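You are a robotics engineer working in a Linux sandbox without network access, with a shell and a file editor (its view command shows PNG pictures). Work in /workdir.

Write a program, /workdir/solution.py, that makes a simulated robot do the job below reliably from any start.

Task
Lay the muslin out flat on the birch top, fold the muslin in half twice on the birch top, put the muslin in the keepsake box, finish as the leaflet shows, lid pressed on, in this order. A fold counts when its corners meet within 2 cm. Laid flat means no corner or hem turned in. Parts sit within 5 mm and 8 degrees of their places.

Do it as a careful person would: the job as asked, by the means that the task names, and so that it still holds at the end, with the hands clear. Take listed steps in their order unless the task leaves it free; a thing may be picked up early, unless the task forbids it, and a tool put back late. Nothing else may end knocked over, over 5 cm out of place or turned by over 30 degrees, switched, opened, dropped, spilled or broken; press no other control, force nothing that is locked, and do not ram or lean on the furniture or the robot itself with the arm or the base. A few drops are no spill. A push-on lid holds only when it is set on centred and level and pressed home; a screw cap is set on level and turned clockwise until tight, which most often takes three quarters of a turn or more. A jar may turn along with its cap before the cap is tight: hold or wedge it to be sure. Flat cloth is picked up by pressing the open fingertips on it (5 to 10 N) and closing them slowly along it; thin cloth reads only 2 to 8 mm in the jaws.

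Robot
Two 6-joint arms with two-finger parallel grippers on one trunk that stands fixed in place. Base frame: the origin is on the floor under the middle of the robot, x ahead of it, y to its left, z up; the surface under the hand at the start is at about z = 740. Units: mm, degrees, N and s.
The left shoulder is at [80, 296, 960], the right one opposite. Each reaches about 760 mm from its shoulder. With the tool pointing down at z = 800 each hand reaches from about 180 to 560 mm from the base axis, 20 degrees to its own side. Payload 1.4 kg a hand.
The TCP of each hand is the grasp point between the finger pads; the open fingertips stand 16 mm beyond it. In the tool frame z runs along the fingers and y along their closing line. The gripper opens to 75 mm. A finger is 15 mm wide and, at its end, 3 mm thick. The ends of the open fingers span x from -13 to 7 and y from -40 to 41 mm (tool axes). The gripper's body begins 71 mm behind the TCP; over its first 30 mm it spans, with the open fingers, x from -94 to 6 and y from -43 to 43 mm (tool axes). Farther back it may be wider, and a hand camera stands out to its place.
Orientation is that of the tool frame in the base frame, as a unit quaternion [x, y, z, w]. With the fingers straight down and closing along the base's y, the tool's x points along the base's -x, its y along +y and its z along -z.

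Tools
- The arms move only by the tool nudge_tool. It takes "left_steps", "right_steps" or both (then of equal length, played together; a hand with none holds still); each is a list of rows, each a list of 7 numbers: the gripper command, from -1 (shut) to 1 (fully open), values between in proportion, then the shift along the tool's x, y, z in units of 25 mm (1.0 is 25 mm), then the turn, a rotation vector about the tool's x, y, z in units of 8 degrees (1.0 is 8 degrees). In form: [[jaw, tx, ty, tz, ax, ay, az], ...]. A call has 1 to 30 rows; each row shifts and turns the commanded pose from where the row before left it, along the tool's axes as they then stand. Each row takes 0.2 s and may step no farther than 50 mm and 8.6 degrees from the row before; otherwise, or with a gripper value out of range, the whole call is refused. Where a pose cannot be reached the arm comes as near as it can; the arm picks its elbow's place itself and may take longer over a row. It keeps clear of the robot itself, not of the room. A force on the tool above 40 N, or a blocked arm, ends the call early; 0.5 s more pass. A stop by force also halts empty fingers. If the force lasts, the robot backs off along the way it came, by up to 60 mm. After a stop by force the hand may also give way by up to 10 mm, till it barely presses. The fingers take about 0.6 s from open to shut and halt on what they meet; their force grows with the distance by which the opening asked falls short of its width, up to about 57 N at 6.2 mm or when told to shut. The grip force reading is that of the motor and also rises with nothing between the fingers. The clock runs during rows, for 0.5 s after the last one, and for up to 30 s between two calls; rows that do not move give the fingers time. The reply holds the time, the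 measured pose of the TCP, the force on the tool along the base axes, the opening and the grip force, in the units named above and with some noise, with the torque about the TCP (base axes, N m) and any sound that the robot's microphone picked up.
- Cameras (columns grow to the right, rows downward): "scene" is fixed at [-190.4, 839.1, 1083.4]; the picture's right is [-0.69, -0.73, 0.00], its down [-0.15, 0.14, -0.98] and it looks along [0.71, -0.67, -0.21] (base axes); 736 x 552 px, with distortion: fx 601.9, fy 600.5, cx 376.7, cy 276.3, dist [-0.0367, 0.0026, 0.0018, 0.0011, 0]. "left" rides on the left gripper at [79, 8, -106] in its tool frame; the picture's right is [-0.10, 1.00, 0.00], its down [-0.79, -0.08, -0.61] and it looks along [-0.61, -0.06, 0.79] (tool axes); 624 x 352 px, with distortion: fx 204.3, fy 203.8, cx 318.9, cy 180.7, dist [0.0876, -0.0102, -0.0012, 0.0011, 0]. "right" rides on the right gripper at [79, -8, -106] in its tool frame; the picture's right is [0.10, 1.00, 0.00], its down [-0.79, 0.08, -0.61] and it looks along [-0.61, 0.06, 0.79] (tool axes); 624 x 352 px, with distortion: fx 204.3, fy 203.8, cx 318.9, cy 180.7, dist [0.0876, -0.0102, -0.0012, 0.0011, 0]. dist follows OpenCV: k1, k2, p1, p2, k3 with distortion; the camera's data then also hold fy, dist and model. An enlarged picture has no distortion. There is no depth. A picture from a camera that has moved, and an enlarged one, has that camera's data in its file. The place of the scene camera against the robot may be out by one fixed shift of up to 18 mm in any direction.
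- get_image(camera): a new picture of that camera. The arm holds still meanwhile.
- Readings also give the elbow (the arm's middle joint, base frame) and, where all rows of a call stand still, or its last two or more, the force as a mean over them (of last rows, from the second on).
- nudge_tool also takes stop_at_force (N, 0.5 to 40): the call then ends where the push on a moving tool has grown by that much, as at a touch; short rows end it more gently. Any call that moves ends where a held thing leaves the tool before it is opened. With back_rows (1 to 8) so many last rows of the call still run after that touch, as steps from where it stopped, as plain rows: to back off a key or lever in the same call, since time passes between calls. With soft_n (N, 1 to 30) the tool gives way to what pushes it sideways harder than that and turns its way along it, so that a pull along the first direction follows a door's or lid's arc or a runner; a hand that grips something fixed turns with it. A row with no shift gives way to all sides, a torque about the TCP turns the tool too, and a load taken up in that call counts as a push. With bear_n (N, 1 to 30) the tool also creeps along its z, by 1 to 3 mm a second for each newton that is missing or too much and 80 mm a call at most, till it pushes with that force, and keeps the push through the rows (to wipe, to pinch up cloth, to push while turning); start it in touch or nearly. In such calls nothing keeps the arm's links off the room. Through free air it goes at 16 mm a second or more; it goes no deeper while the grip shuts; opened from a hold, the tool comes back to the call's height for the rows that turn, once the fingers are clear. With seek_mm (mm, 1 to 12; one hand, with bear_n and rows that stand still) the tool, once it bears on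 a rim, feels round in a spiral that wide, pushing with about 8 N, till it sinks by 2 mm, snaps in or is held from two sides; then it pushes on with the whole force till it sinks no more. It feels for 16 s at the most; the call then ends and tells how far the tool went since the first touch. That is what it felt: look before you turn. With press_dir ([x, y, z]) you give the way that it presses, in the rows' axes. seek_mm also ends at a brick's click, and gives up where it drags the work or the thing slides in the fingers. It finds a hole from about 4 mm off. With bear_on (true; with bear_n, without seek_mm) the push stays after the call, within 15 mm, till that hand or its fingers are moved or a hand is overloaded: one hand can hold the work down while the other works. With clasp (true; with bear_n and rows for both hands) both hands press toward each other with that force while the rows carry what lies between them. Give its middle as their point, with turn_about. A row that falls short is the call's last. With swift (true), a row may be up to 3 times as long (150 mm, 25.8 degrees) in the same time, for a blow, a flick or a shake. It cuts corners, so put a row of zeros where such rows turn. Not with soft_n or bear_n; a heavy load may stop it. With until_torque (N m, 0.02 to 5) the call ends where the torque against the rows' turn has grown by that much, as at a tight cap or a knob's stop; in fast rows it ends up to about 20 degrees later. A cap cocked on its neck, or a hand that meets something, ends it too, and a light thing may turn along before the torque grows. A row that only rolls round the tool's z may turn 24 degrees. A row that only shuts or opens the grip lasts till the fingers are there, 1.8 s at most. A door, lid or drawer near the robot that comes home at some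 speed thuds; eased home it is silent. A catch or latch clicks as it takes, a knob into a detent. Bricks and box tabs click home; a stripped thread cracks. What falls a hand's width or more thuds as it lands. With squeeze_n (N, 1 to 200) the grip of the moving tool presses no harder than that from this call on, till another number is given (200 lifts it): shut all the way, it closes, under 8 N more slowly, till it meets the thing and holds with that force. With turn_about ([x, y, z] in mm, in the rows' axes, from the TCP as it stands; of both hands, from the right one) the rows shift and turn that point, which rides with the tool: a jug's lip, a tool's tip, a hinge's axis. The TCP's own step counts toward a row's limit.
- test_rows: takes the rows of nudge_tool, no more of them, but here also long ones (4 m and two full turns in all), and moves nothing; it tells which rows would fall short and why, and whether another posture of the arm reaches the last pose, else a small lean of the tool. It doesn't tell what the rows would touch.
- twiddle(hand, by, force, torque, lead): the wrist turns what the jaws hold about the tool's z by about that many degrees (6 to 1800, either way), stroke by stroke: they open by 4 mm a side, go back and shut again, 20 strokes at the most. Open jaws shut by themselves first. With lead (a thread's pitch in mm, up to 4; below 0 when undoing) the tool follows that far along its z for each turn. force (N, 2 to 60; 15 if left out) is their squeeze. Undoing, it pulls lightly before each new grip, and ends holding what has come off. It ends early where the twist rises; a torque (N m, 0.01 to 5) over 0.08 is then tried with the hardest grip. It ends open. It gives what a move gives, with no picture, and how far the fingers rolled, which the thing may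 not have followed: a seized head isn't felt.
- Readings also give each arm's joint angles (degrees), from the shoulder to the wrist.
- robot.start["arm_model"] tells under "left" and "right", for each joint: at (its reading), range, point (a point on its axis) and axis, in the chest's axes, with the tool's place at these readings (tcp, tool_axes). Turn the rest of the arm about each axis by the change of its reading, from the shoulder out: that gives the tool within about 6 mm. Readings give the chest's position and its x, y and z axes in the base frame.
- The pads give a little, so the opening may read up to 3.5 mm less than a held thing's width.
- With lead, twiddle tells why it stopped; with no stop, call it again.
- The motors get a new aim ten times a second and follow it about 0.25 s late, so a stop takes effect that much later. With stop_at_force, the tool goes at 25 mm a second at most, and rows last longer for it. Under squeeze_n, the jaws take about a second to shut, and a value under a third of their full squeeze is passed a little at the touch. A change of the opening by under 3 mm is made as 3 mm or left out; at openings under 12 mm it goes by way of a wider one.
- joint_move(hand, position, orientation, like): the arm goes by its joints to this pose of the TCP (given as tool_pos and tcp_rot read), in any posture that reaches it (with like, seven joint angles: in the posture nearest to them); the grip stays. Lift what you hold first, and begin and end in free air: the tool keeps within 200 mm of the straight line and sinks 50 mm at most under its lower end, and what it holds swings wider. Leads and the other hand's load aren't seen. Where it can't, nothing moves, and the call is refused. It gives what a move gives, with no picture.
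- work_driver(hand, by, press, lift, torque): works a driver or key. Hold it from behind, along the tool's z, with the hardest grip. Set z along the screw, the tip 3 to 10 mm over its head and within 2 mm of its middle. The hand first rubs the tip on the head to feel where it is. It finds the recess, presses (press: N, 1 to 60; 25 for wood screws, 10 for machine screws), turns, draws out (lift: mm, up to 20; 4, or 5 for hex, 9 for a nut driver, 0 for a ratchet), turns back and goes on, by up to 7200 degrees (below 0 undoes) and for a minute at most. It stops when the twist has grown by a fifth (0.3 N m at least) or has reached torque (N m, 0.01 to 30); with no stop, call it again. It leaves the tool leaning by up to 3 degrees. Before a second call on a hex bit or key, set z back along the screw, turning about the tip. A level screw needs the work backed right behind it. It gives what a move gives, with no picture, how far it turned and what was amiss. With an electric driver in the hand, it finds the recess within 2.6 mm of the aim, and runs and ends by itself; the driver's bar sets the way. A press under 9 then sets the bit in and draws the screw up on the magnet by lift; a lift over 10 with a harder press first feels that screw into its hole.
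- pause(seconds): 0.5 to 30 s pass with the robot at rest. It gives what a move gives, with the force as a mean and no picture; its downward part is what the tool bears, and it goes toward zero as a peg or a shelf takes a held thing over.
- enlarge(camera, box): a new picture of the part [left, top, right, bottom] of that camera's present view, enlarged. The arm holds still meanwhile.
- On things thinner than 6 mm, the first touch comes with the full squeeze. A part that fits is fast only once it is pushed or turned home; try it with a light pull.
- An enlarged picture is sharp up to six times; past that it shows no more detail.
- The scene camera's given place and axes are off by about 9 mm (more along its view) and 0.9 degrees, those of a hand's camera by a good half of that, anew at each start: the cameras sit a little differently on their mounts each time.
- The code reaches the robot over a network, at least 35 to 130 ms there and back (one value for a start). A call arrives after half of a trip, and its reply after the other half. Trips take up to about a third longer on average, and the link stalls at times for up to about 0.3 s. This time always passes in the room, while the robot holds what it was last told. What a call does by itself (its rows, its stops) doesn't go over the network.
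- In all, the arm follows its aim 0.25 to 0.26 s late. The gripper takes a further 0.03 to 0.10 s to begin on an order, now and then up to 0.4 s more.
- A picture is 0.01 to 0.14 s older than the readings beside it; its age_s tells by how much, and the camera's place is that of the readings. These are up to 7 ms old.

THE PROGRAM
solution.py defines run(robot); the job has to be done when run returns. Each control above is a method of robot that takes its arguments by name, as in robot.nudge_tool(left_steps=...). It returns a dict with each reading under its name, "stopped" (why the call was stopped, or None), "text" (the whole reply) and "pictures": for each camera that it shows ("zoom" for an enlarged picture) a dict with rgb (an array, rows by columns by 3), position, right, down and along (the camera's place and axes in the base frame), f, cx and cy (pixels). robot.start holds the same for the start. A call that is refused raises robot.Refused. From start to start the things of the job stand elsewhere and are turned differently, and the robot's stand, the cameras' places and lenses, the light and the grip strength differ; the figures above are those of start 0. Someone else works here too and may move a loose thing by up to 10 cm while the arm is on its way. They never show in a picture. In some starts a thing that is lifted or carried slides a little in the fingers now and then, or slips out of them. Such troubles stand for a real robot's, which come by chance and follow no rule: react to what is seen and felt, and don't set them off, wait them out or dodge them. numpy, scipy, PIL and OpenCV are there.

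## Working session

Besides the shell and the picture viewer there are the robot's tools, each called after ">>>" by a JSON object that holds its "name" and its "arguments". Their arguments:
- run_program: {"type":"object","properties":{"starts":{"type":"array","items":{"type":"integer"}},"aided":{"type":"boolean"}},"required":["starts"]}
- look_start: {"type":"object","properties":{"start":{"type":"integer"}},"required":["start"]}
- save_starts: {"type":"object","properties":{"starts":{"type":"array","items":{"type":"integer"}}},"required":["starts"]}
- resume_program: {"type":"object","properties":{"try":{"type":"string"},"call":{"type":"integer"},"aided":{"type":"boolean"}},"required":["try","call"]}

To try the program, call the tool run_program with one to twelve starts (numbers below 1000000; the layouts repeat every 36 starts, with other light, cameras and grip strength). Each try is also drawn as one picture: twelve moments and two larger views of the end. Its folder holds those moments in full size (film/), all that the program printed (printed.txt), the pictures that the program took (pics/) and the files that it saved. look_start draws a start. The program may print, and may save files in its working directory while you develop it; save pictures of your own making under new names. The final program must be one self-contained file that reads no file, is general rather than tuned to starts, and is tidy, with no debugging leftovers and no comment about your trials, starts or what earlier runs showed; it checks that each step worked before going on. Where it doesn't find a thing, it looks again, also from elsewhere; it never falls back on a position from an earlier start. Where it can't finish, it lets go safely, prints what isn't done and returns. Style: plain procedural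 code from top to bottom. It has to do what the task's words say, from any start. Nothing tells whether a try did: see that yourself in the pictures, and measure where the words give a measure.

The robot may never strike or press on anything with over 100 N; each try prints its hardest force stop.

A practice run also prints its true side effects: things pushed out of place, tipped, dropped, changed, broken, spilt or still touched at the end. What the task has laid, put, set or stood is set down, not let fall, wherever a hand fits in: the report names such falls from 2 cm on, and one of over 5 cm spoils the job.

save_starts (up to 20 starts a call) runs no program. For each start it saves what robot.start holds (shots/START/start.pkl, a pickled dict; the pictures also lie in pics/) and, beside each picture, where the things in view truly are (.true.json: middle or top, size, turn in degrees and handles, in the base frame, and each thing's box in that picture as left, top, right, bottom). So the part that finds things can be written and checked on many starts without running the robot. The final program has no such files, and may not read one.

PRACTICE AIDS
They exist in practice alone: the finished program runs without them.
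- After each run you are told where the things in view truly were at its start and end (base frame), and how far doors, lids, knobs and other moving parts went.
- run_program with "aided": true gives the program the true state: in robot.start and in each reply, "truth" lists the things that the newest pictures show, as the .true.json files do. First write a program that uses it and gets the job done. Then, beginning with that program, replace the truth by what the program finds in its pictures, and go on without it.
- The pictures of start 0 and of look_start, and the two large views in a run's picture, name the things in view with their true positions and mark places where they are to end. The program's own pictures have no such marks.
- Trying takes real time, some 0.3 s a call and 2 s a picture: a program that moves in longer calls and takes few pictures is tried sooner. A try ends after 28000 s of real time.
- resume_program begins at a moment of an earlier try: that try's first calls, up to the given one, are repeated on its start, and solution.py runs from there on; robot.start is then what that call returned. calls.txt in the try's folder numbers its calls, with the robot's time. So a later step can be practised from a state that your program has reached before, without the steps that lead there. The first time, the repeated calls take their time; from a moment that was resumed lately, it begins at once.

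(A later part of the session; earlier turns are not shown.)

```bash
cd /workdir; mkdir -p dev; cat > dev/tab.py <<'E'
import json,pickle,numpy as np,cv2
allT={}
for s in range(36):
    T={}
    for c in ['scene','left','right']:
        for t in json.load(open(f'shots/{s}/pics/000_{c}.true.json'))['things']: T.setdefault(t['name'],t)
    allT[s]=T
names=sorted({n for T in allT.values() for n in T})
for n in names:
    print('##',n)
    for s,T in allT.items():
        t=T.get(n)
        if t is None: continue
        print(s,{k:v for k,v in t.items() if k not in('name','box','corners','handles')} if s<36 else '')
E
python3 dev/tab.py | sed "s/\.0//g; s/'//g" | grep -v "^[0-9]* {centre: \[300, -4" | cut -c1-170 | head -420
```

```text
## birch top
0 {top: [536, -5, 740], size: [970, 612], yaw: -90}
1 {top: [536, -5, 740], size: [970, 612], yaw: -90}
2 {top: [536, -5, 740], size: [970, 612], yaw: -90}
3 {top: [536, -5, 740], size: [970, 612], yaw: -90}
4 {top: [536, -5, 740], size: [970, 612], yaw: -90}
5 {top: [536, -105, 740], size: [970, 612], yaw: -90}
6 {top: [536, -5, 740], size: [970, 612], yaw: -90}
7 {top: [536, -105, 740], size: [970, 612], yaw: -90}
8 {top: [536, -5, 740], size: [970, 612], yaw: -90}
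9 {top: [536, -5, 740], size: [970, 612], yaw: -90}
10 {top: [536, -5, 740], size: [970, 612], yaw: -90}
11 {top: [536, -5, 740], size: [970, 612], yaw: -90}
12 {top: [536, -5, 740], size: [970, 612], yaw: -90}
13 {top: [536, -5, 740], size: [970, 612], yaw: -90}
14 {top: [536, -5, 740], size: [970, 612], yaw: -90}
15 {top: [486, -5, 740], size: [970, 612], yaw: -90}
16 {top: [536, -5, 740], size: [970, 612], yaw: -90}
17 {top: [486, -5, 740], size: [970, 612], yaw: -90}
18 {top: [536, -5, 740], size: [970, 612], yaw: -90}
19 {top: [536, -5, 740], size: [970, 612], yaw: -90}
20 {top: [536, -5, 740], size: [970, 612], yaw: -90}
21 {top: [536, -5, 740], size: [970, 612], yaw: -90}
22 {top: [536, -5, 740], size: [970, 612], yaw: -90}
23 {top: [536, -5, 740], size: [970, 612], yaw: -90}
25 {top: [536, -5, 740], size: [970, 612], yaw: -90}
26 {top: [536, -5, 740], size: [970, 612], yaw: -90}
27 {top: [536, -5, 740], size: [970, 612], yaw: -90}
28 {top: [536, -5, 740], size: [970, 612], yaw: -90}
29 {top: [536, -5, 740], size: [970, 612], yaw: -90}
30 {top: [486, -5, 740], size: [970, 612], yaw: -90}
31 {top: [536, -5, 740], size: [970, 612], yaw: -90}
32 {top: [536, -5, 740], size: [970, 612], yaw: -90}
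33 {top: [436, -5, 740], size: [970, 612], yaw: -90}
34 {top: [436, -5, 740], size: [970, 612], yaw: -90}
35 {top: [536, -5, 740], size: [970, 612], yaw: -90}
## keepsake box
0 {centre: [375, 315, 775], size: [208, 208, 70], yaw: -90, tilt: 0, foot_top_z: [740, 810]}
1 {centre: [375, 315, 775], size: [208, 208, 70], yaw: -90, tilt: 0, foot_top_z: [740, 810]}
2 {centre: [375, 315, 775], size: [208, 208, 70], yaw: -90, tilt: 0, foot_top_z: [740, 810]}
3 {centre: [375, 315, 775], size: [208, 208, 70], yaw: -90, tilt: 0, foot_top_z: [740, 810]}
4 {centre: [375, 315, 775], size: [208, 208, 70], yaw: -90, tilt: 0, foot_top_z: [740, 810]}
5 {centre: [375, 215, 775], size: [208, 208, 70], yaw: -90, tilt: 0, foot_top_z: [740, 810]}
6 {centre: [375, 315, 775], size: [208, 208, 70], yaw: -90, tilt: 0, foot_top_z: [740, 810]}
7 {centre: [375, 215, 775], size: [208, 208, 70], yaw: -90, tilt: 0, foot_top_z: [740, 810]}
8 {centre: [375, 315, 775], size: [208, 208, 70], yaw: -90, tilt: 0, foot_top_z: [740, 810]}
9 {centre: [375, 315, 775], size: [208, 208, 70], yaw: -90, tilt: 0, foot_top_z: [740, 810]}
10 {centre: [375, 315, 775], size: [208, 208, 70], yaw: -90, tilt: 0, foot_top_z: [740, 810]}
11 {centre: [375, 315, 775], size: [208, 208, 70], yaw: -90, tilt: 0, foot_top_z: [740, 810]}
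12 {centre: [375, 315, 775], size: [208, 208, 70], yaw: -90, tilt: 0, foot_top_z: [740, 810]}
13 {centre: [375, 315, 775], size: [208, 208, 70], yaw: -90, tilt: 0, foot_top_z: [740, 810]}
14 {centre: [375, 315, 775], size: [208, 208, 70], yaw: -90, tilt: 0, foot_top_z: [740, 810]}
15 {centre: [325, 315, 775], size: [208, 208, 70], yaw: -90, tilt: 0, foot_top_z: [740, 810]}
16 {centre: [375, 315, 775], size: [208, 208, 70], yaw: -90, tilt: 0, foot_top_z: [740, 810]}
17 {centre: [325, 315, 775], size: [208, 208, 70], yaw: -90, tilt: 0, foot_top_z: [740, 810]}
18 {centre: [375, 315, 775], size: [208, 208, 70], yaw: -90, tilt: 0, foot_top_z: [740, 810]}
19 {centre: [375, 315, 775], size: [208, 208, 70], yaw: -90, tilt: 0, foot_top_z: [740, 810]}
20 {centre: [375, 315, 775], size: [208, 208, 70], yaw: -90, tilt: 0, foot_top_z: [740, 810]}
21 {centre: [375, 315, 775], size: [208, 208, 70], yaw: -90, tilt: 0, foot_top_z: [740, 810]}
22 {centre: [375, 315, 775], size: [208, 208, 70], yaw: -90, tilt: 0, foot_top_z: [740, 810]}
23 {centre: [375, 315, 775], size: [208, 208, 70], yaw: -90, tilt: 0, foot_top_z: [740, 810]}
24 {centre: [375, 215, 775], size: [208, 208, 70], yaw: -90, tilt: 0, foot_top_z: [740, 810]}
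25 {centre: [375, 315, 775], size: [208, 208, 70], yaw: -90, tilt: 0, foot_top_z: [740, 810]}
26 {centre: [375, 315, 775], size: [208, 208, 70], yaw: -90, tilt: 0, foot_top_z: [740, 810]}
27 {centre: [375, 315, 775], size: [208, 208, 70], yaw: -90, tilt: 0, foot_top_z: [740, 810]}
28 {centre: [375, 315, 775], size: [208, 208, 70], yaw: -90, tilt: 0, foot_top_z: [740, 810]}
29 {centre: [375, 315, 775], size: [208, 208, 70], yaw: -90, tilt: 0, foot_top_z: [740, 810]}
30 {centre: [325, 315, 775], size: [208, 208, 70], yaw: -90, tilt: 0, foot_top_z: [740, 810]}
31 {centre: [375, 315, 775], size: [208, 208, 70], yaw: -90, tilt: 0, foot_top_z: [740, 810]}
32 {centre: [375, 315, 775], size: [208, 208, 70], yaw: -90, tilt: 0, foot_top_z: [740, 810]}
33 {centre: [275, 315, 775], size: [208, 208, 70], yaw: -90, tilt: 0, foot_top_z: [740, 810]}
34 {centre: [275, 315, 775], size: [208, 208, 70], yaw: -90, tilt: 0, foot_top_z: [740, 810]}
35 {centre: [375, 315, 775], size: [208, 208, 70], yaw: -90, tilt: 0, foot_top_z: [740, 810]}
## keepsake box inside
0 {top: [375, 315, 744], size: [200, 200], yaw: -90}
1 {top: [375, 315, 744], size: [200, 200], yaw: -90}
2 {top: [375, 315, 744], size: [200, 200], yaw: -90}
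3 {top: [375, 315, 744], size: [200, 200], yaw: -90}
4 {top: [375, 315, 744], size: [200, 200], yaw: -90}
5 {top: [375, 215, 744], size: [200, 200], yaw: -90}
6 {top: [375, 315, 744], size: [200, 200], yaw: -90}
7 {top: [375, 215, 744], size: [200, 200], yaw: -90}
8 {top: [375, 315, 744], size: [200, 200], yaw: -90}
9 {top: [375, 315, 744], size: [200, 200], yaw: -90}
10 {top: [375, 315, 744], size: [200, 200], yaw: -90}
11 {top: [375, 315, 744], size: [200, 200], yaw: -90}
12 {top: [375, 315, 744], size: [200, 200], yaw: -90}
13 {top: [375, 315, 744], size: [200, 200], yaw: -90}
14 {top: [375, 315, 744], size: [200, 200], yaw: -90}
15 {top: [325, 315, 744], size: [200, 200], yaw: -90}
16 {top: [375, 315, 744], size: [200, 200], yaw: -90}
17 {top: [325, 315, 744], size: [200, 200], yaw: -90}
18 {top: [375, 315, 744], size: [200, 200], yaw: -90}
19 {top: [375, 315, 744], size: [200, 200], yaw: -90}
20 {top: [375, 315, 744], size: [200, 200], yaw: -90}
21 {top: [375, 315, 744], size: [200, 200], yaw: -90}
22 {top: [375, 315, 744], size: [200, 200], yaw: -90}
23 {top: [375, 315, 744], size: [200, 200], yaw: -90}
24 {top: [375, 215, 744], size: [200, 200], yaw: -90}
25 {top: [375, 315, 744], size: [200, 200], yaw: -90}
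26 {top: [375, 315, 744], size: [200, 200], yaw: -90}
27 {top: [375, 315, 744], size: [200, 200], yaw: -90}
28 {top: [375, 315, 744], size: [200, 200], yaw: -90}
29 {top: [375, 315, 744], size: [200, 200], yaw: -90}
30 {top: [325, 315, 744], size: [200, 200], yaw: -90}
31 {top: [375, 315, 744], size: [200, 200], yaw: -90}
32 {top: [375, 315, 744], size: [200, 200], yaw: -90}
33 {top: [275, 315, 744], size: [200, 200], yaw: -90}
34 {top: [275, 315, 744], size: [200, 200], yaw: -90}
35 {top: [375, 315, 744], size: [200, 200], yaw: -90}
## keepsake lid
0 {centre: [376, -148, 769], size: [216, 216, 47], yaw: -102, tilt: 2, foot_top_z: [740, 797]}
1 {centre: [345, -224, 769], size: [216, 216, 47], yaw: -7, tilt: 0, foot_top_z: [746, 793]}
2 {centre: [348, -226, 769], size: [216, 216, 47], yaw: 95, tilt: 2, foot_top_z: [740, 798]}
3 {centre: [381, -191, 769], size: [216, 216, 47], yaw: -14, tilt: 0, foot_top_z: [746, 793]}
4 {centre: [405, -198, 769], size: [216, 216, 47], yaw: 16, tilt: 0, foot_top_z: [746, 793]}
5 {centre: [389, -266, 769], size: [216, 216, 47], yaw: 14, tilt: 2, foot_top_z: [740, 798]}
6 {centre: [400, -223, 769], size: [216, 216, 47], yaw: -84, tilt: 0, foot_top_z: [746, 793]}
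7 {centre: [383, -271, 769], size: [216, 216, 47], yaw: 11, tilt: 2, foot_top_z: [740, 797]}
8 {centre: [413, -205, 769], size: [216, 216, 47], yaw: 0, tilt: 0, foot_top_z: [746, 793]}
9 {centre: [392, -177, 768], size: [216, 216, 47], yaw: -7, tilt: 2, foot_top_z: [740, 797]}
10 {centre: [418, -239, 769], size: [216, 216, 47], yaw: -86, tilt: 0, foot_top_z: [746, 793]}
11 {centre: [392, -250, 769], size: [216, 216, 47], yaw: -90, tilt: 0, foot_top_z: [746, 793]}
12 {centre: [403, -177, 769], size: [216, 216, 47], yaw: -72, tilt: 0, foot_top_z: [746, 793]}
13 {centre: [415, -204, 769], size: [216, 216, 47], yaw: 13, tilt: 0, foot_top_z: [746, 793]}
14 {centre: [403, -262, 769], size: [216, 216, 47], yaw: -82, tilt: 0, foot_top_z: [746, 793]}
15 {centre: [344, -251, 769], size: [216, 216, 47], yaw: -87, tilt: 0, foot_top_z: [746, 793]}
16 {centre: [357, -167, 768], size: [216, 216, 47], yaw: -3, tilt: 2, foot_top_z: [740, 796]}
17 {centre: [311, -178, 769], size: [216, 216, 47], yaw: -174, tilt: 2, foot_top_z: [740, 797]}
18 {centre: [360, -184, 768], size: [216, 216, 47], yaw: 102, tilt: 2, foot_top_z: [740, 797]}
19 {centre: [369, -249, 769], size: [216, 216, 47], yaw: 91, tilt: 2, foot_top_z: [740, 798]}
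20 {centre: [369, -237, 769], size: [216, 216, 47], yaw: 178, tilt: 2, foot_top_z: [740, 798]}
21 {centre: [401, -205, 769], size: [216, 216, 47], yaw: -87, tilt: 0, foot_top_z: [746, 793]}
22 {centre: [369, -190, 768], size: [216, 216, 47], yaw: -80, tilt: 2, foot_top_z: [740, 797]}
23 {centre: [371, -279, 769], size: [216, 216, 47], yaw: -82, tilt: 0, foot_top_z: [746, 793]}
24 {centre: [394, -347, 769], size: [216, 216, 47], yaw: -98, tilt: 0, foot_top_z: [746, 793]}
25 {centre: [412, -237, 769], size: [216, 216, 47], yaw: -84, tilt: 0, foot_top_z: [746, 793]}
26 {centre: [388, -153, 769], size: [216, 216, 47], yaw: 66, tilt: 0, foot_top_z: [746, 793]}
27 {centre: [412, -247, 769], size: [216, 216, 47], yaw: 180, tilt: 0, foot_top_z: [746, 793]}
28 {centre: [377, -189, 769], size: [216, 216, 47], yaw: -149, tilt: 3, foot_top_z: [740, 798]}
29 {centre: [430, -158, 769], size: [216, 216, 47], yaw: 174, tilt: 0, foot_top_z: [746, 793]}
30 {centre: [331, -199, 769], size: [216, 216, 47], yaw: 79, tilt: 0, foot_top_z: [746, 793]}
31 {centre: [390, -238, 769], size: [216, 216, 47], yaw: -82, tilt: 0, foot_top_z: [746, 793]}
32 {centre: [367, -262, 769], size: [216, 216, 47], yaw: -94, tilt: 0, foot_top_z: [746, 793]}
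33 {centre: [266, -228, 769], size: [216, 216, 47], yaw: -173, tilt: 0, foot_top_z: [746, 793]}
34 {centre: [321, -204, 769], size: [216, 216, 47], yaw: 84, tilt: 0, foot_top_z: [746, 793]}
35 {centre: [392, -242, 769], size: [216, 216, 47], yaw: -89, tilt: 0, foot_top_z: [746, 793]}
## leaflet
15 {centre: [696, -280, 873], size: [420, 193, 265], yaw: -91, tilt: 0, foot_top_z: [740, 1005]}
17 {centre: [690, -258, 873], size: [420, 193, 265], yaw: -89, tilt: 0, foot_top_z: [740, 1005]}
33 {centre: [641, -280, 873], size: [420, 193, 265], yaw: -90, tilt: 0, foot_top_z: [740, 1005]}
34 {centre: [649, -275, 873], size: [420, 193, 265], yaw: -90, tilt: 0, foot_top_z: [740, 1005]}
## lid board
0 {centre: [434, -245, 743], size: [270, 320, 6], yaw: -98, tilt: 0, foot_top_z: [740, 746]}
1 {centre: [435, -260, 743], size: [270, 320, 6], yaw: -91, tilt: 0, foot_top_z: [740, 746]}
2 {centre: [440, -275, 743], size: [270, 320, 6], yaw: -90, tilt: 0, foot_top_z: [740, 746]}
3 {centre: [438, -248, 743], size: [270, 320, 6], yaw: -88, tilt: 0, foot_top_z: [740, 746]}
4 {centre: [460, -272, 743], size: [270, 320, 6], yaw: -96, tilt: 0, foot_top_z: [740, 746]}
5 {centre: [455, -361, 743], size: [270, 320, 6], yaw: -92, tilt: 0, foot_top_z: [740, 746]}
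6 {centre: [451, -242, 743], size: [270, 320, 6], yaw: -84, tilt: 0, foot_top_z: [740, 746]}
7 {centre: [456, -358, 743], size: [270, 320, 6], yaw: -93, tilt: 0, foot_top_z: [740, 746]}
8 {centre: [461, -268, 743], size: [270, 320, 6], yaw: -91, tilt: 0, foot_top_z: [740, 746]}
9 {centre: [448, -290, 743], size: [270, 320, 6], yaw: -92, tilt: 0, foot_top_z: [740, 746]}
10 {centre: [468, -260, 743], size: [270, 320, 6], yaw: -86, tilt: 0, foot_top_z: [740, 746]}
11 {centre: [440, -275, 743], size: [270, 320, 6], yaw: -90, tilt: 0, foot_top_z: [740, 746]}
12 {centre: [454, -283, 743], size: [270, 320, 6], yaw: -91, tilt: 0, foot_top_z: [740, 746]}
13 {centre: [465, -265, 743], size: [270, 320, 6], yaw: -92, tilt: 0, foot_top_z: [740, 746]}
14 {centre: [454, -280, 743], size: [270, 320, 6], yaw: -82, tilt: 0, foot_top_z: [740, 746]}
15 {centre: [393, -274, 743], size: [270, 320, 6], yaw: -87, tilt: 0, foot_top_z: [740, 746]}
16 {centre: [443, -275, 743], size: [270, 320, 6], yaw: -92, tilt: 0, foot_top_z: [740, 746]}
17 {centre: [385, -262, 743], size: [270, 320, 6], yaw: -88, tilt: 0, foot_top_z: [740, 746]}
18 {centre: [440, -275, 743], size: [270, 320, 6], yaw: -90, tilt: 0, foot_top_z: [740, 746]}
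19 {centre: [448, -290, 743], size: [270, 320, 6], yaw: -93, tilt: 0, foot_top_z: [740, 746]}
20 {centre: [440, -274, 743], size: [270, 320, 6], yaw: -92, tilt: 0, foot_top_z: [740, 746]}
21 {centre: [459, -261, 743], size: [270, 320, 6], yaw: -85, tilt: 0, foot_top_z: [740, 746]}
22 {centre: [456, -277, 743], size: [270, 320, 6], yaw: -89, tilt: 0, foot_top_z: [740, 746]}
23 {centre: [422, -297, 743], size: [270, 320, 6], yaw: -82, tilt: 0, foot_top_z: [740, 746]}
24 {centre: [438, -378, 743], size: [270, 320, 6], yaw: -98, tilt: 0, foot_top_z: [740, 746]}
25 {centre: [462, -256, 743], size: [270, 320, 6], yaw: -84, tilt: 0, foot_top_z: [740, 746]}
26 {centre: [433, -262, 743], size: [270, 320, 6], yaw: -90, tilt: 0, foot_top_z: [740, 746]}
27 {centre: [445, -277, 743], size: [270, 320, 6], yaw: -93, tilt: 0, foot_top_z: [740, 746]}
28 {centre: [441, -292, 743], size: [270, 320, 6], yaw: -89, tilt: 0, foot_top_z: [740, 746]}
29 {centre: [443, -288, 743], size: [270, 320, 6], yaw: -88, tilt: 0, foot_top_z: [740, 746]}
30 {centre: [396, -265, 743], size: [270, 320, 6], yaw: -88, tilt: 0, foot_top_z: [740, 746]}
31 {centre: [441, -256, 743], size: [270, 320, 6], yaw: -82, tilt: 0, foot_top_z: [740, 746]}
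32 {centre: [413, -291, 743], size: [270, 320, 6], yaw: -94, tilt: 0, foot_top_z: [740, 746]}
33 {centre: [338, -264, 743], size: [270, 320, 6], yaw: -90, tilt: 0, foot_top_z: [740, 746]}
34 {centre: [366, -292, 743], size: [270, 320, 6], yaw: -91, tilt: 0, foot_top_z: [740, 746]}
35 {centre: [441, -266, 743], size: [270, 320, 6], yaw: -89, tilt: 0, foot_top_z: [740, 746]}
## little tray
0 {centre: [563, -230, 756], size: [199, 56, 20], yaw: -98, tilt: 0, foot_top_z: [746, 766]}
1 {centre: [573, -213, 756], size: [199, 56, 20], yaw: -110, tilt: 0, foot_top_z: [746, 766]}
2 {centre: [561, -171, 756], size: [199, 56, 20], yaw: -114, tilt: 0, foot_top_z: [746, 766]}
3 {centre: [563, -213, 756], size: [199, 56, 20], yaw: -88, tilt: 0, foot_top_z: [746, 766]}
4 {centre: [588, -254, 756], size: [199, 56, 20], yaw: -96, tilt: 0, foot_top_z: [746, 766]}
5 {centre: [582, -334, 756], size: [199, 56, 20], yaw: -92, tilt: 0, foot_top_z: [746, 766]}
6 {centre: [572, -196, 756], size: [199, 56, 20], yaw: -84, tilt: 0, foot_top_z: [746, 766]}
< truncated lines 198-207 >
...570, -246, 756], size: [199, 56, 20], yaw: -92, tilt: 0, foot_top_z: [746, 766]}
17 {centre: [510, -227, 756], size: [199, 56, 20], yaw: -88, tilt: 0, foot_top_z: [746, 766]}
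18 {centre: [566, -243, 756], size: [199, 56, 20], yaw: -90, tilt: 0, foot_top_z: [746, 766]}
19 {centre: [587, -187, 756], size: [199, 56, 20], yaw: -80, tilt: 0, foot_top_z: [746, 766]}
20 {centre: [567, -246, 756], size: [199, 56, 20], yaw: -92, tilt: 0, foot_top_z: [746, 766]}
21 {centre: [582, -219, 756], size: [199, 56, 20], yaw: -85, tilt: 0, foot_top_z: [746, 766]}
22 {centre: [582, -243, 756], size: [199, 56, 20], yaw: -89, tilt: 0, foot_top_z: [746, 766]}
23 {centre: [560, -224, 756], size: [199, 56, 20], yaw: -92, tilt: 0, foot_top_z: [746, 766]}
24 {centre: [568, -363, 756], size: [199, 56, 20], yaw: -98, tilt: 0, foot_top_z: [746, 766]}
25 {centre: [584, -210, 756], size: [199, 56, 20], yaw: -84, tilt: 0, foot_top_z: [746, 766]}
26 {centre: [599, -212, 755], size: [199, 56, 20], yaw: 87, tilt: 9, foot_top_z: [740, 770]}
27 {centre: [572, -251, 756], size: [199, 56, 20], yaw: -93, tilt: 0, foot_top_z: [746, 766]}
28 {centre: [567, -259, 756], size: [199, 56, 20], yaw: -89, tilt: 0, foot_top_z: [746, 766]}
29 {centre: [608, -179, 755], size: [199, 56, 20], yaw: -89, tilt: 9, foot_top_z: [740, 770]}
30 {centre: [521, -229, 756], size: [199, 56, 20], yaw: -88, tilt: 0, foot_top_z: [746, 766]}
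31 {centre: [562, -208, 756], size: [199, 56, 20], yaw: -82, tilt: 0, foot_top_z: [746, 766]}
32 {centre: [563, -190, 756], size: [199, 56, 20], yaw: -103, tilt: 0, foot_top_z: [746, 766]}
33 {centre: [465, -157, 756], size: [199, 56, 20], yaw: -91, tilt: 0, foot_top_z: [746, 766]}
34 {centre: [492, -262, 756], size: [199, 56, 20], yaw: -91, tilt: 0, foot_top_z: [746, 766]}
35 {centre: [566, -232, 756], size: [199, 56, 20], yaw: -89, tilt: 0, foot_top_z: [746, 766]}
## muslin
0 {centre: [444, 51, 758], top_z: 792, own_corners: [[354, 88, 747], [394, 5, 741], [508, -1, 742], [453, 124, 741]], lies_open: 0.21}
1 {centre: [498, 35, 757], top_z: 796, own_corners: [[409, 68, 747], [444, -17, 741], [557, -56, 743], [523, 100, 742]], lies_open: 0.26}
2 {centre: [455, 46, 760], top_z: 793, own_corners: [[371, 82, 749], [409, -1, 741], [529, 8, 742], [467, 124, 741]], lies_open: 0.22}
3 {centre: [482, 32, 761], top_z: 794, own_corners: [[398, 53, 746], [441, -11, 741], [567, 3, 741], [490, 116, 741]], lies_open: 0.23}
4 {centre: [514, 34, 763], top_z: 820, own_corners: [[431, 76, 760], [471, -1, 741], [568, -50, 742], [497, 100, 740]], lies_open: 0.21}
5 {centre: [499, -53, 762], top_z: 822, own_corners: [[408, -51, 745], [457, -103, 741], [556, -121, 747], [508, 37, 741]], lies_open: 0.21}
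6 {centre: [468, 30, 758], top_z: 792, own_corners: [[371, 55, 746], [412, -16, 740], [520, -63, 741], [474, 125, 741]], lies_open: 0.27}
7 {centre: [476, -52, 760], top_z: 794, own_corners: [[388, -30, 741], [432, -102, 741], [533, -80, 741], [506, 37, 740]], lies_open: 0.22}
8 {centre: [442, 42, 759], top_z: 794, own_corners: [[354, 62, 745], [389, 0, 741], [499, -11, 741], [450, 140, 741]], lies_open: 0.22}
9 {centre: [491, 53, 760], top_z: 797, own_corners: [[400, 66, 744], [431, 9, 741], [547, -12, 741], [534, 155, 741]], lies_open: 0.24}
10 {centre: [463, 54, 761], top_z: 797, own_corners: [[390, 97, 749], [410, 12, 741], [514, 1, 786], [470, 131, 741]], lies_open: 0.2}
11 {centre: [515, 37, 758], top_z: 794, own_corners: [[415, 50, 749], [471, -8, 741], [569, -49, 742], [557, 141, 741]], lies_open: 0.25}
12 {centre: [470, 42, 763], top_z: 828, own_corners: [[390, 89, 741], [411, -9, 740], [523, 19, 741], [496, 148, 741]], lies_open: 0.23}
13 {centre: [485, 45, 759], top_z: 790, own_corners: [[396, 64, 747], [437, -2, 741], [545, -30, 742], [504, 133, 741]], lies_open: 0.22}
14 {centre: [432, 45, 758], top_z: 790, own_corners: [[356, 81, 746], [382, 9, 741], [479, -39, 741], [472, 141, 741]], lies_open: 0.22}
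15 {centre: [418, 49, 760], top_z: 796, own_corners: [[330, 61, 746], [362, 12, 741], [499, -8, 741], [436, 132, 741]], lies_open: 0.24}
16 {centre: [489, 46, 761], top_z: 791, own_corners: [[403, 66, 745], [440, 1, 741], [566, -9, 742], [494, 128, 741]], lies_open: 0.24}
17 {centre: [408, 51, 759], top_z: 800, own_corners: [[330, 84, 741], [356, 11, 741], [471, 33, 741], [458, 151, 741]], lies_open: 0.23}
18 {centre: [524, 38, 762], top_z: 803, own_corners: [[455, 72, 741], [487, -14, 741], [573, -34, 800], [522, 155, 741]], lies_open: 0.22}
19 {centre: [505, 48, 761], top_z: 812, own_corners: [[410, 57, 744], [427, -27, 741], [555, -32, 743], [517, 96, 752]], lies_open: 0.23}
20 {centre: [440, 43, 758], top_z: 793, own_corners: [[399, 87, 741], [380, 1, 741], [522, -13, 743], [490, 148, 741]], lies_open: 0.25}
21 {centre: [438, 39, 758], top_z: 793, own_corners: [[351, 66, 744], [399, 20, 741], [499, -2, 743], [472, 142, 741]], lies_open: 0.24}
22 {centre: [480, 44, 760], top_z: 800, own_corners: [[392, 55, 746], [423, 11, 741], [543, -6, 742], [512, 146, 741]], lies_open: 0.23}
23 {centre: [514, 36, 760], top_z: 792, own_corners: [[420, 51, 746], [469, -14, 741], [594, -5, 742], [529, 127, 740]], lies_open: 0.23}
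24 {centre: [409, -50, 759], top_z: 799, own_corners: [[326, 11, 745], [357, -77, 742], [435, -159, 741], [426, 24, 740]], lies_open: 0.24}
25 {centre: [497, 37, 761], top_z: 816, own_corners: [[400, 56, 745], [435, 4, 741], [544, -53, 742], [495, 80, 764]], lies_open: 0.24}
26 {centre: [486, 31, 763], top_z: 826, own_corners: [[399, 41, 744], [445, -4, 741], [539, -44, 748], [494, 129, 743]], lies_open: 0.21}
27 {centre: [401, 58, 759], top_z: 796, own_corners: [[319, 105, 741], [344, 39, 740], [448, 36, 741], [424, 135, 741]], lies_open: 0.21}
28 {centre: [449, 28, 760], top_z: 795, own_corners: [[362, 58, 741], [400, -21, 741], [509, -33, 741], [457, 123, 741]], lies_open: 0.23}
29 {centre: [473, 27, 759], top_z: 807, own_corners: [[389, 49, 745], [432, -26, 741], [535, 10, 741], [506, 140, 741]], lies_open: 0.24}
30 {centre: [449, 46, 760], top_z: 802, own_corners: [[360, 62, 741], [405, 7, 741], [529, 9, 744], [473, 138, 741]], lies_open: 0.25}
31 {centre: [441, 32, 762], top_z: 802, own_corners: [[361, 60, 741], [390, -15, 741], [501, -31, 741], [474, 121, 741]], lies_open: 0.23}
32 {centre: [519, 42, 764], top_z: 805, own_corners: [[444, 54, 741], [479, 11, 741], [553, -50, 785], [509, 112, 741]], lies_open: 0.22}
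33 {centre: [388, 41, 758], top_z: 794, own_corners: [[286, 65, 744], [332, -32, 741], [446, -41, 742], [432, 124, 741]], lies_open: 0.27}
34 {centre: [390, 26, 761], top_z: 798, own_corners: [[302, 54, 744], [347, -12, 741], [471, -22, 742], [399, 136, 741]], lies_open: 0.24}
35 {centre: [454, 30, 763], top_z: 832, own_corners: [[376, 71, 746], [406, -23, 741], [516, -47, 756], [452, 115, 752]], lies_open: 0.2}
## pink baby t-shirt
15 {centre: [691, 88, 770], top_z: 842, own_corners: [[631, 52, 742], [672, 73, 741], [767, 38, 744], [648, 179, 741]], lies_open: 0.24, neck: [766, 132, 749]}
17 {centre: [691, 88, 770], top_z: 842, own_corners: [[631, 52, 742], [672, 73, 741], [767, 38, 744], [648, 179, 741]], lies_open: 0.24, neck: [766, 132, 749]}
26 {centre: [741, 88, 770], top_z: 842, own_corners: [[681, 52, 742], [722, 73, 741], [817, 38, 744], [698, 179, 741]], lies_open: 0.24, neck: [816, 132, 749]}
30 {centre: [691, 88, 770], top_z: 842, own_corners: [[631, 52, 742], [672, 73, 741], [767, 38, 744], [648, 179, 741]], lies_open: 0.24, neck: [766, 132, 749]}
33 {centre: [641, 88, 770], top_z: 842, own_corners: [[581, 52, 742], [622, 73, 741], [717, 38, 744], [598, 179, 741]], lies_open: 0.24, neck: [716, 132, 749]}
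34 {centre: [641, 88, 770], top_z: 842, own_corners: [[581, 52, 742], [622, 73, 741], [717, 38, 744], [598, 179, 741]], lies_open: 0.24, neck: [716, 132, 749]}
## room light switch
15 {centre: [250, -483, 1150], moves: slides, axis: [0, -1, 0], now: -0, shut_open: [0, 4]}
24 {centre: [300, -583, 1150], moves: slides, axis: [0, -1, 0], now: -0, shut_open: [0, 4]}
30 {centre: [250, -483, 1150], moves: slides, axis: [0, -1, 0], now: -0, shut_open: [0, 4]}
34 {centre: [200, -483, 1150], moves: slides, axis: [0, -1, 0], now: -0, shut_open: [0, 4]}
## tooth tin
0 {centre: [582, -390, 757], size: [41, 41, 25], yaw: 61, tilt: 16, foot_top_z: [738, 777]}
1 {centre: [591, -372, 758], size: [41, 41, 25], yaw: -119, tilt: 0, foot_top_z: [746, 771]}
2 {centre: [568, -422, 756], size: [41, 41, 25], yaw: 80, tilt: 12, foot_top_z: [739, 773]}
3 {centre: [542, -375, 758], size: [41, 41, 25], yaw: -169, tilt: 0, foot_top_z: [746, 771]}
4 {centre: [528, -412, 758], size: [41, 41, 25], yaw: -38, tilt: 0, foot_top_z: [746, 771]}
5 {centre: [530, -485, 758], size: [41, 41, 25], yaw: 79, tilt: 0, foot_top_z: [746, 771]}
6 {centre: [584, -338, 758], size: [41, 41, 25], yaw: -84, tilt: 0, foot_top_z: [746, 771]}
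7 {centre: [572, -475, 758], size: [41, 41, 25], yaw: -93, tilt: 0, foot_top_z: [746, 771]}
8 {centre: [554, -401, 758], size: [41, 41, 25], yaw: -119, tilt: 0, foot_top_z: [746, 771]}
9 {centre: [566, -405, 758], size: [41, 41, 25], yaw: -92, tilt: 0, foot_top_z: [746, 771]}
10 {centre: [588, -398, 756], size: [41, 41, 25], yaw: -64, tilt: 13, foot_top_z: [738, 775]}
11 {centre: [609, -409, 757], size: [41, 41, 25], yaw: 171, tilt: 13, foot_top_z: [739, 774]}
12 {centre: [574, -395, 758], size: [41, 41, 25], yaw: -91, tilt: 0, foot_top_z: [746, 771]}
13 {centre: [558, -413, 756], size: [41, 41, 25], yaw: 14, tilt: 12, foot_top_z: [739, 774]}
14 {centre: [608, -354, 758], size: [41, 41, 25], yaw: 148, tilt: 0, foot_top_z: [746, 771]}
15 {centre: [491, -408, 758], size: [41, 41, 25], yaw: -28, tilt: 19, foot_top_z: [737, 779]}
16 {centre: [539, -412, 758], size: [41, 41, 25], yaw: -157, tilt: 0, foot_top_z: [746, 771]}
17 {centre: [531, -374, 758], size: [41, 41, 25], yaw: -132, tilt: 0, foot_top_z: [746, 771]}
18 {centre: [599, -416, 757], size: [41, 41, 25], yaw: -138, tilt: 16, foot_top_z: [737, 777]}
19 {centre: [457, -418, 758], size: [41, 41, 25], yaw: -97, tilt: 0, foot_top_z: [746, 771]}
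20 {centre: [587, -393, 758], size: [41, 41, 25], yaw: 137, tilt: 0, foot_top_z: [746, 771]}
21 {centre: [404, -397, 758], size: [41, 41, 25], yaw: -92, tilt: 0, foot_top_z: [746, 771]}
22 {centre: [545, -422, 756], size: [41, 41, 25], yaw: -76, tilt: 12, foot_top_z: [739, 774]}
23 {centre: [559, -388, 758], size: [41, 41, 25], yaw: -82, tilt: 0, foot_top_z: [746, 771]}
24 {centre: [547, -517, 758], size: [41, 41, 25], yaw: -102, tilt: 0, foot_top_z: [746, 771]}
25 {centre: [569, -388, 757], size: [41, 41, 25], yaw: -112, tilt: 14, foot_top_z: [738, 776]}
26 {centre: [599, -374, 757], size: [41, 41, 25], yaw: -76, tilt: 15, foot_top_z: [739, 776]}
27 {centre: [546, -416, 758], size: [41, 41, 25], yaw: 165, tilt: 0, foot_top_z: [746, 771]}
28 {centre: [564, -401, 758], size: [41, 41, 25], yaw: -89, tilt: 0, foot_top_z: [746, 771]}
29 {centre: [568, -394, 758], size: [41, 41, 25], yaw: -88, tilt: 0, foot_top_z: [746, 771]}
30 {centre: [549, -404, 757], size: [41, 41, 25], yaw: -58, tilt: 14, foot_top_z: [738, 776]}
31 {centre: [590, -371, 758], size: [41, 41, 25], yaw: -149, tilt: 0, foot_top_z: [746, 771]}
32 {centre: [515, -395, 758], size: [41, 41, 25], yaw: -138, tilt: 0, foot_top_z: [746, 771]}
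33 {centre: [466, -319, 758], size: [41, 41, 25], yaw: -78, tilt: 0, foot_top_z: [746, 771]}
34 {centre: [492, -417, 758], size: [41, 41, 25], yaw: -119, tilt: 0, foot_top_z: [746, 771]}
35 {centre: [583, -402, 758], size: [41, 41, 25], yaw: -150, tilt: 18, foot_top_z: [737, 778]}
## toy brick
0 {centre: [463, -378, 758], size: [25, 45, 24], yaw: -91, tilt: 0, foot_top_z: [746, 770]}
1 {centre: [407, -381, 758], size: [25, 45, 24], yaw: 104, tilt: 0, foot_top_z: [746, 770]}
2 {centre: [460, -394, 758], size: [25, 45, 24], yaw: -90, tilt: 0, foot_top_z: [746, 770]}
3 {centre: [612, -378, 755], size: [25, 45, 24], yaw: 0, tilt: 17, foot_top_z: [740, 770]}
4 {centre: [424, -370, 758], size: [25, 45, 24], yaw: 82, tilt: 0, foot_top_z: [746, 770]}
5 {centre: [609, -488, 758], size: [25, 45, 24], yaw: 168, tilt: 0, foot_top_z: [746, 770]}
6 {centre: [520, -377, 757], size: [25, 45, 24], yaw: -95, tilt: 18, foot_top_z: [740, 773]}
7 {centre: [423, -502, 756], size: [25, 45, 24], yaw: 139, tilt: 10, foot_top_z: [740, 773]}
8 {centre: [599, -337, 758], size: [25, 45, 24], yaw: -117, tilt: 0, foot_top_z: [746, 770]}
9 {centre: [374, -385, 758], size: [25, 45, 24], yaw: -169, tilt: 0, foot_top_z: [746, 770]}
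10 {centre: [497, -404, 756], size: [25, 45, 24], yaw: 149, tilt: 10, foot_top_z: [740, 773]}
11 {centre: [493, -388, 758], size: [25, 45, 24], yaw: 83, tilt: 0, foot_top_z: [746, 770]}
12 {centre: [472, -402, 758], size: [25, 45, 24], yaw: -91, tilt: 0, foot_top_z: [746, 770]}
13 {centre: [388, -386, 758], size: [25, 45, 24], yaw: -66, tilt: 0, foot_top_z: [746, 770]}
14 {centre: [514, -395, 758], size: [25, 45, 24], yaw: -2, tilt: 0, foot_top_z: [746, 770]}
15 {centre: [400, -401, 758], size: [25, 45, 24], yaw: -76, tilt: 0, foot_top_z: [746, 770]}
16 {centre: [356, -399, 758], size: [25, 45, 24], yaw: 177, tilt: 0, foot_top_z: [746, 770]}
17 {centre: [408, -381, 758], size: [25, 45, 24], yaw: -88, tilt: 0, foot_top_z: [746, 770]}
18 {centre: [409, -375, 758], size: [25, 45, 24], yaw: -123, tilt: 0, foot_top_z: [746, 770]}
19 {centre: [364, -399, 758], size: [25, 45, 24], yaw: 96, tilt: 0, foot_top_z: [746, 770]}
20 {centre: [441, -396, 758], size: [25, 45, 24], yaw: -103, tilt: 0, foot_top_z: [746, 770]}
21 {centre: [530, -366, 758], size: [25, 45, 24], yaw: 89, tilt: 0, foot_top_z: [746, 770]}
22 {centre: [389, -373, 758], size: [25, 45, 24], yaw: -166, tilt: 0, foot_top_z: [746, 770]}
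23 {centre: [362, -454, 756], size: [25, 45, 24], yaw: 43, tilt: 10, foot_top_z: [740, 772]}
24 {centre: [487, -509, 758], size: [25, 45, 24], yaw: 159, tilt: 0, foot_top_z: [746, 770]}
25 {centre: [438, -394, 758], size: [25, 45, 24], yaw: 26, tilt: 0, foot_top_z: [746, 770]}
26 {centre: [502, -390, 758], size: [25, 45, 24], yaw: -15, tilt: 0, foot_top_z: [746, 770]}
27 {centre: [404, -388, 758], size: [25, 45, 24], yaw: -97, tilt: 0, foot_top_z: [746, 770]}
28 {centre: [508, -418, 758], size: [25, 45, 24], yaw: 93, tilt: 0, foot_top_z: [746, 770]}
29 {centre: [510, -414, 758], size: [25, 45, 24], yaw: 73, tilt: 0, foot_top_z: [746, 770]}
30 {centre: [457, -369, 758], size: [25, 45, 24], yaw: 50, tilt: 0, foot_top_z: [746, 770]}
31 {centre: [471, -403, 752], size: [25, 45, 24], yaw: 97, tilt: 0, foot_top_z: [740, 764]}
32 {centre: [425, -411, 758], size: [25, 45, 24], yaw: -94, tilt: 0, foot_top_z: [746, 770]}
33 {centre: [326, -409, 756], size: [25, 45, 24], yaw: -111, tilt: 13, foot_top_z: [740, 772]}
34 {centre: [387, -440, 756], size: [25, 45, 24], yaw: -176, tilt: 10, foot_top_z: [740, 772]}
35 {centre: [373, -413, 756], size: [25, 45, 24], yaw: 175, tilt: 11, foot_top_z: [740, 772]}
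```

```bash
cd /workdir; cat > dev/mont.py <<'E'
import pickle,numpy as np,cv2,sys
def mont(ims,cols,w):
    out=[]
    for i in ims:
        h=int(i.shape[0]*w/i.shape[1]); out.append(cv2.resize(i,(w,h),interpolation=cv2.INTER_AREA))
    H=max(o.shape[0] for o in out)
    out=[cv2.copyMakeBorder(o,0,H-o.shape[0],0,0,0) for o in out]
    while len(out)%cols: out.append(out[0]*0)
    return np.vstack([np.hstack(out[i:i+cols]) for i in range(0,len(out),cols)])
if __name__=='__main__':
    for c in ['scene','left','right']:
        ims=[]
        for s in range(36):
            d=pickle.load(open(f'shots/{s}/start.pkl','rb'))
            im=d['pictures'][c]['rgb'][:,:,::-1].copy()
            cv2.putText(im,str(s),(10,40),0,1.3,(0,255,255),3); ims.append(im)
            if c=='scene': print(s,d['pictures'][c]['position'],d['pictures'][c]['f'],d['pictures'][c]['rgb'].shape,d['pictures']['left']['f'],d['pictures']['left']['rgb'].shape,d['left_tool_pos'],d['right_tool_pos'],d['chest position'])
        cv2.imwrite(f'dev/m_{c}.png',mont(ims,6,330))
E
python3 dev/mont.py
```

```text
0 [-190.4  839.1 1083.4] 601.9 (552, 736, 3) 204.3 (352, 624, 3) [319.4, 233.7, 969.6] [286.5, -422.5, 967.8] [-0.1, 0.0, 959.9]
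1 [-1076.1  1627.3  1530.7] 723.5 (552, 736, 3) 204.3 (352, 624, 3) [341.3, 196.5, 969.6] [285.9, -424.2, 992.4] [-0.0, 0.1, 960.1]
2 [-183.2  754.2 1933. ] 723.5 (552, 736, 3) 204.3 (352, 624, 3) [325.5, 226.1, 970.0] [286.6, -425.4, 966.2] [0.1, 0.0, 960.0]
3 [-150.   860.2 1135.9] 615.8 (552, 736, 3) 204.3 (352, 624, 3) [319.0, 235.4, 1005.4] [287.7, -426.8, 968.9] [0.2, 0.2, 959.9]
4 [ 141.5  215.  1901.3] 569.6 (552, 736, 3) 204.3 (352, 624, 3) [316.7, 237.2, 969.7] [287.0, -426.6, 994.5] [0.3, -0.1, 960.0]
5 [  91.3   21.  1893.4] 594.8 (552, 736, 3) 204.3 (352, 624, 3) [259.9, 85.3, 996.7] [259.6, -468.6, 968.4] [-0.0, -0.0, 959.8]
6 [ 145.1  -19.2 1913.1] 581.4 (552, 736, 3) 204.3 (352, 624, 3) [285.2, 173.2, 991.6] [289.8, -425.3, 968.3] [0.1, 0.2, 960.1]
7 [ -69.2  507.4 1620.7] 604.4 (552, 736, 3) 204.3 (352, 624, 3) [295.7, 152.8, 970.2] [258.6, -464.1, 967.7] [0.1, 0.0, 960.0]
8 [ 124.    17.  1907.6] 580.4 (552, 736, 3) 204.3 (352, 624, 3) [293.4, 157.8, 996.8] [290.0, -423.4, 992.9] [0.1, 0.2, 959.8]
9 [-431.3 1019.7 2132.8] 723.5 (552, 736, 3) 204.3 (352, 624, 3) [317.2, 231.6, 969.9] [288.1, -428.1, 967.9] [0.1, 0.2, 959.8]
10 [-166.3  848.7 1130.3] 639.2 (552, 736, 3) 204.3 (352, 624, 3) [327.3, 223.3, 969.0] [314.5, -110.8, 970.7] [0.0, -0.0, 959.9]
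11 [ 167.9 -167.2 1898.6] 509.2 (552, 736, 3) 204.3 (352, 624, 3) [325.5, 222.5, 996.2] [312.0, -113.1, 970.0] [0.0, 0.1, 960.1]
12 [-263.1 1071.6 2203.7] 723.5 (552, 736, 3) 204.3 (352, 624, 3) [332.4, 256.5, 969.6] [284.3, -426.2, 1005.0] [-0.0, -0.0, 960.2]
13 [ -59.2  861.3 1927.3] 723.5 (552, 736, 3) 204.3 (352, 624, 3) [298.2, 155.1, 970.3] [285.4, -426.5, 967.6] [-0.1, 0.0, 960.2]
14 [-333.3  968.5 2238.3] 723.5 (552, 736, 3) 204.3 (352, 624, 3) [319.0, 233.5, 970.0] [289.1, -427.2, 967.7] [0.0, -0.0, 959.9]
15 [ -29.3  969.2 1134.7] 673.1 (552, 736, 3) 204.3 (352, 624, 3) [343.2, 195.9, 970.0] [286.5, -424.7, 966.1] [0.0, -0.1, 959.9]
16 [-257.6  975.5 2277.8] 723.5 (552, 736, 3) 204.3 (352, 624, 3) [327.8, 218.0, 969.3] [287.6, -425.9, 967.5] [-0.1, 0.0, 960.0]
17 [  33.6    3.4 1460.8] 311.9 (552, 736, 3) 204.3 (352, 624, 3) [334.5, 207.2, 970.6] [288.4, -418.7, 966.9] [-0.1, -0.1, 959.8]
18 [-447.9 1445.3 1576.7] 723.5 (552, 736, 3) 204.3 (352, 624, 3) [321.4, 230.9, 970.4] [288.3, -428.4, 968.3] [0.1, -0.1, 960.1]
19 [  11.2   37.4 2239.6] 723.5 (552, 736, 3) 204.3 (352, 624, 3) [295.7, 152.8, 970.7] [284.3, -425.4, 968.2] [-0.0, -0.1, 960.1]
20 [-254.6  748.4 1886.2] 723.5 (552, 736, 3) 204.3 (352, 624, 3) [309.1, 239.5, 996.5] [284.9, -427.8, 968.3] [-0.1, 0.1, 960.1]
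21 [-1.5000e+00  2.5300e+02  2.2198e+03] 723.5 (552, 736, 3) 204.3 (352, 624, 3) [327.3, 223.2, 969.6] [287.7, -426.7, 968.0] [-0.1, 0.1, 960.2]
22 [-322.   967.8 2245.7] 723.5 (552, 736, 3) 204.3 (352, 624, 3) [290.1, 165.7, 1025.7] [287.0, -427.4, 969.4] [0.0, -0.0, 959.9]
23 [  37.2 -298.5 2201.2] 629.6 (552, 736, 3) 204.3 (352, 624, 3) [346.8, 189.7, 970.0] [267.0, -60.8, 970.2] [0.0, -0.2, 959.9]
24 [-107.8  511.9 2060.8] 723.5 (552, 736, 3) 204.3 (352, 624, 3) [313.3, 112.5, 970.7] [253.8, -473.9, 969.0] [0.2, 0.0, 960.0]
25 [ -93.2  711.6 2013.9] 723.5 (552, 736, 3) 204.3 (352, 624, 3) [317.2, 236.5, 1031.2] [287.3, -427.3, 967.7] [-0.0, -0.0, 960.1]
26 [-201.4  745.5 1926.9] 723.5 (552, 736, 3) 204.3 (352, 624, 3) [367.9, 229.7, 970.0] [288.9, -423.8, 966.9] [0.0, -0.0, 959.9]
27 [ -19.9  572.9 1682. ] 608.8 (552, 736, 3) 204.3 (352, 624, 3) [337.0, 208.1, 970.3] [285.7, -429.9, 993.0] [0.1, -0.1, 960.0]
28 [-260.4 1111.1 2172.9] 723.5 (552, 736, 3) 204.3 (352, 624, 3) [345.9, 191.2, 970.9] [284.4, -428.5, 966.5] [0.1, 0.0, 960.0]
29 [ 120.2  193.  1896.9] 560.4 (552, 736, 3) 204.3 (352, 624, 3) [281.6, 182.5, 1026.4] [287.9, -424.7, 999.6] [-0.0, 0.1, 960.0]
30 [ 113.9  -23.8 1919.1] 576.3 (552, 736, 3) 204.3 (352, 624, 3) [337.8, 202.4, 969.7] [289.2, -421.1, 969.8] [0.1, -0.2, 959.8]
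31 [  21.8   58.1 2243.5] 723.5 (552, 736, 3) 204.3 (352, 624, 3) [310.7, 248.0, 1015.4] [288.2, -427.1, 1017.1] [-0.1, 0.1, 960.0]
32 [  89.6  592.2 1731.9] 594.7 (552, 736, 3) 204.3 (352, 624, 3) [321.7, 223.3, 970.0] [285.6, -426.4, 966.9] [-0.0, -0.1, 960.1]
33 [-731.4 1380.1 1400.5] 723.5 (552, 736, 3) 204.3 (352, 624, 3) [335.2, 207.5, 970.6] [292.3, -409.6, 967.5] [0.0, 0.0, 959.9]
34 [  38.  -104.1 1900.7] 595.9 (552, 736, 3) 204.3 (352, 624, 3) [278.8, 183.6, 1006.0] [289.8, -425.3, 968.7] [-0.0, -0.2, 959.9]
35 [-196.   795.5 1215.1] 594.6 (552, 736, 3) 204.3 (352, 624, 3) [312.2, 242.8, 1031.3] [284.9, -428.0, 968.1] [-0.1, -0.0, 960.0]
```

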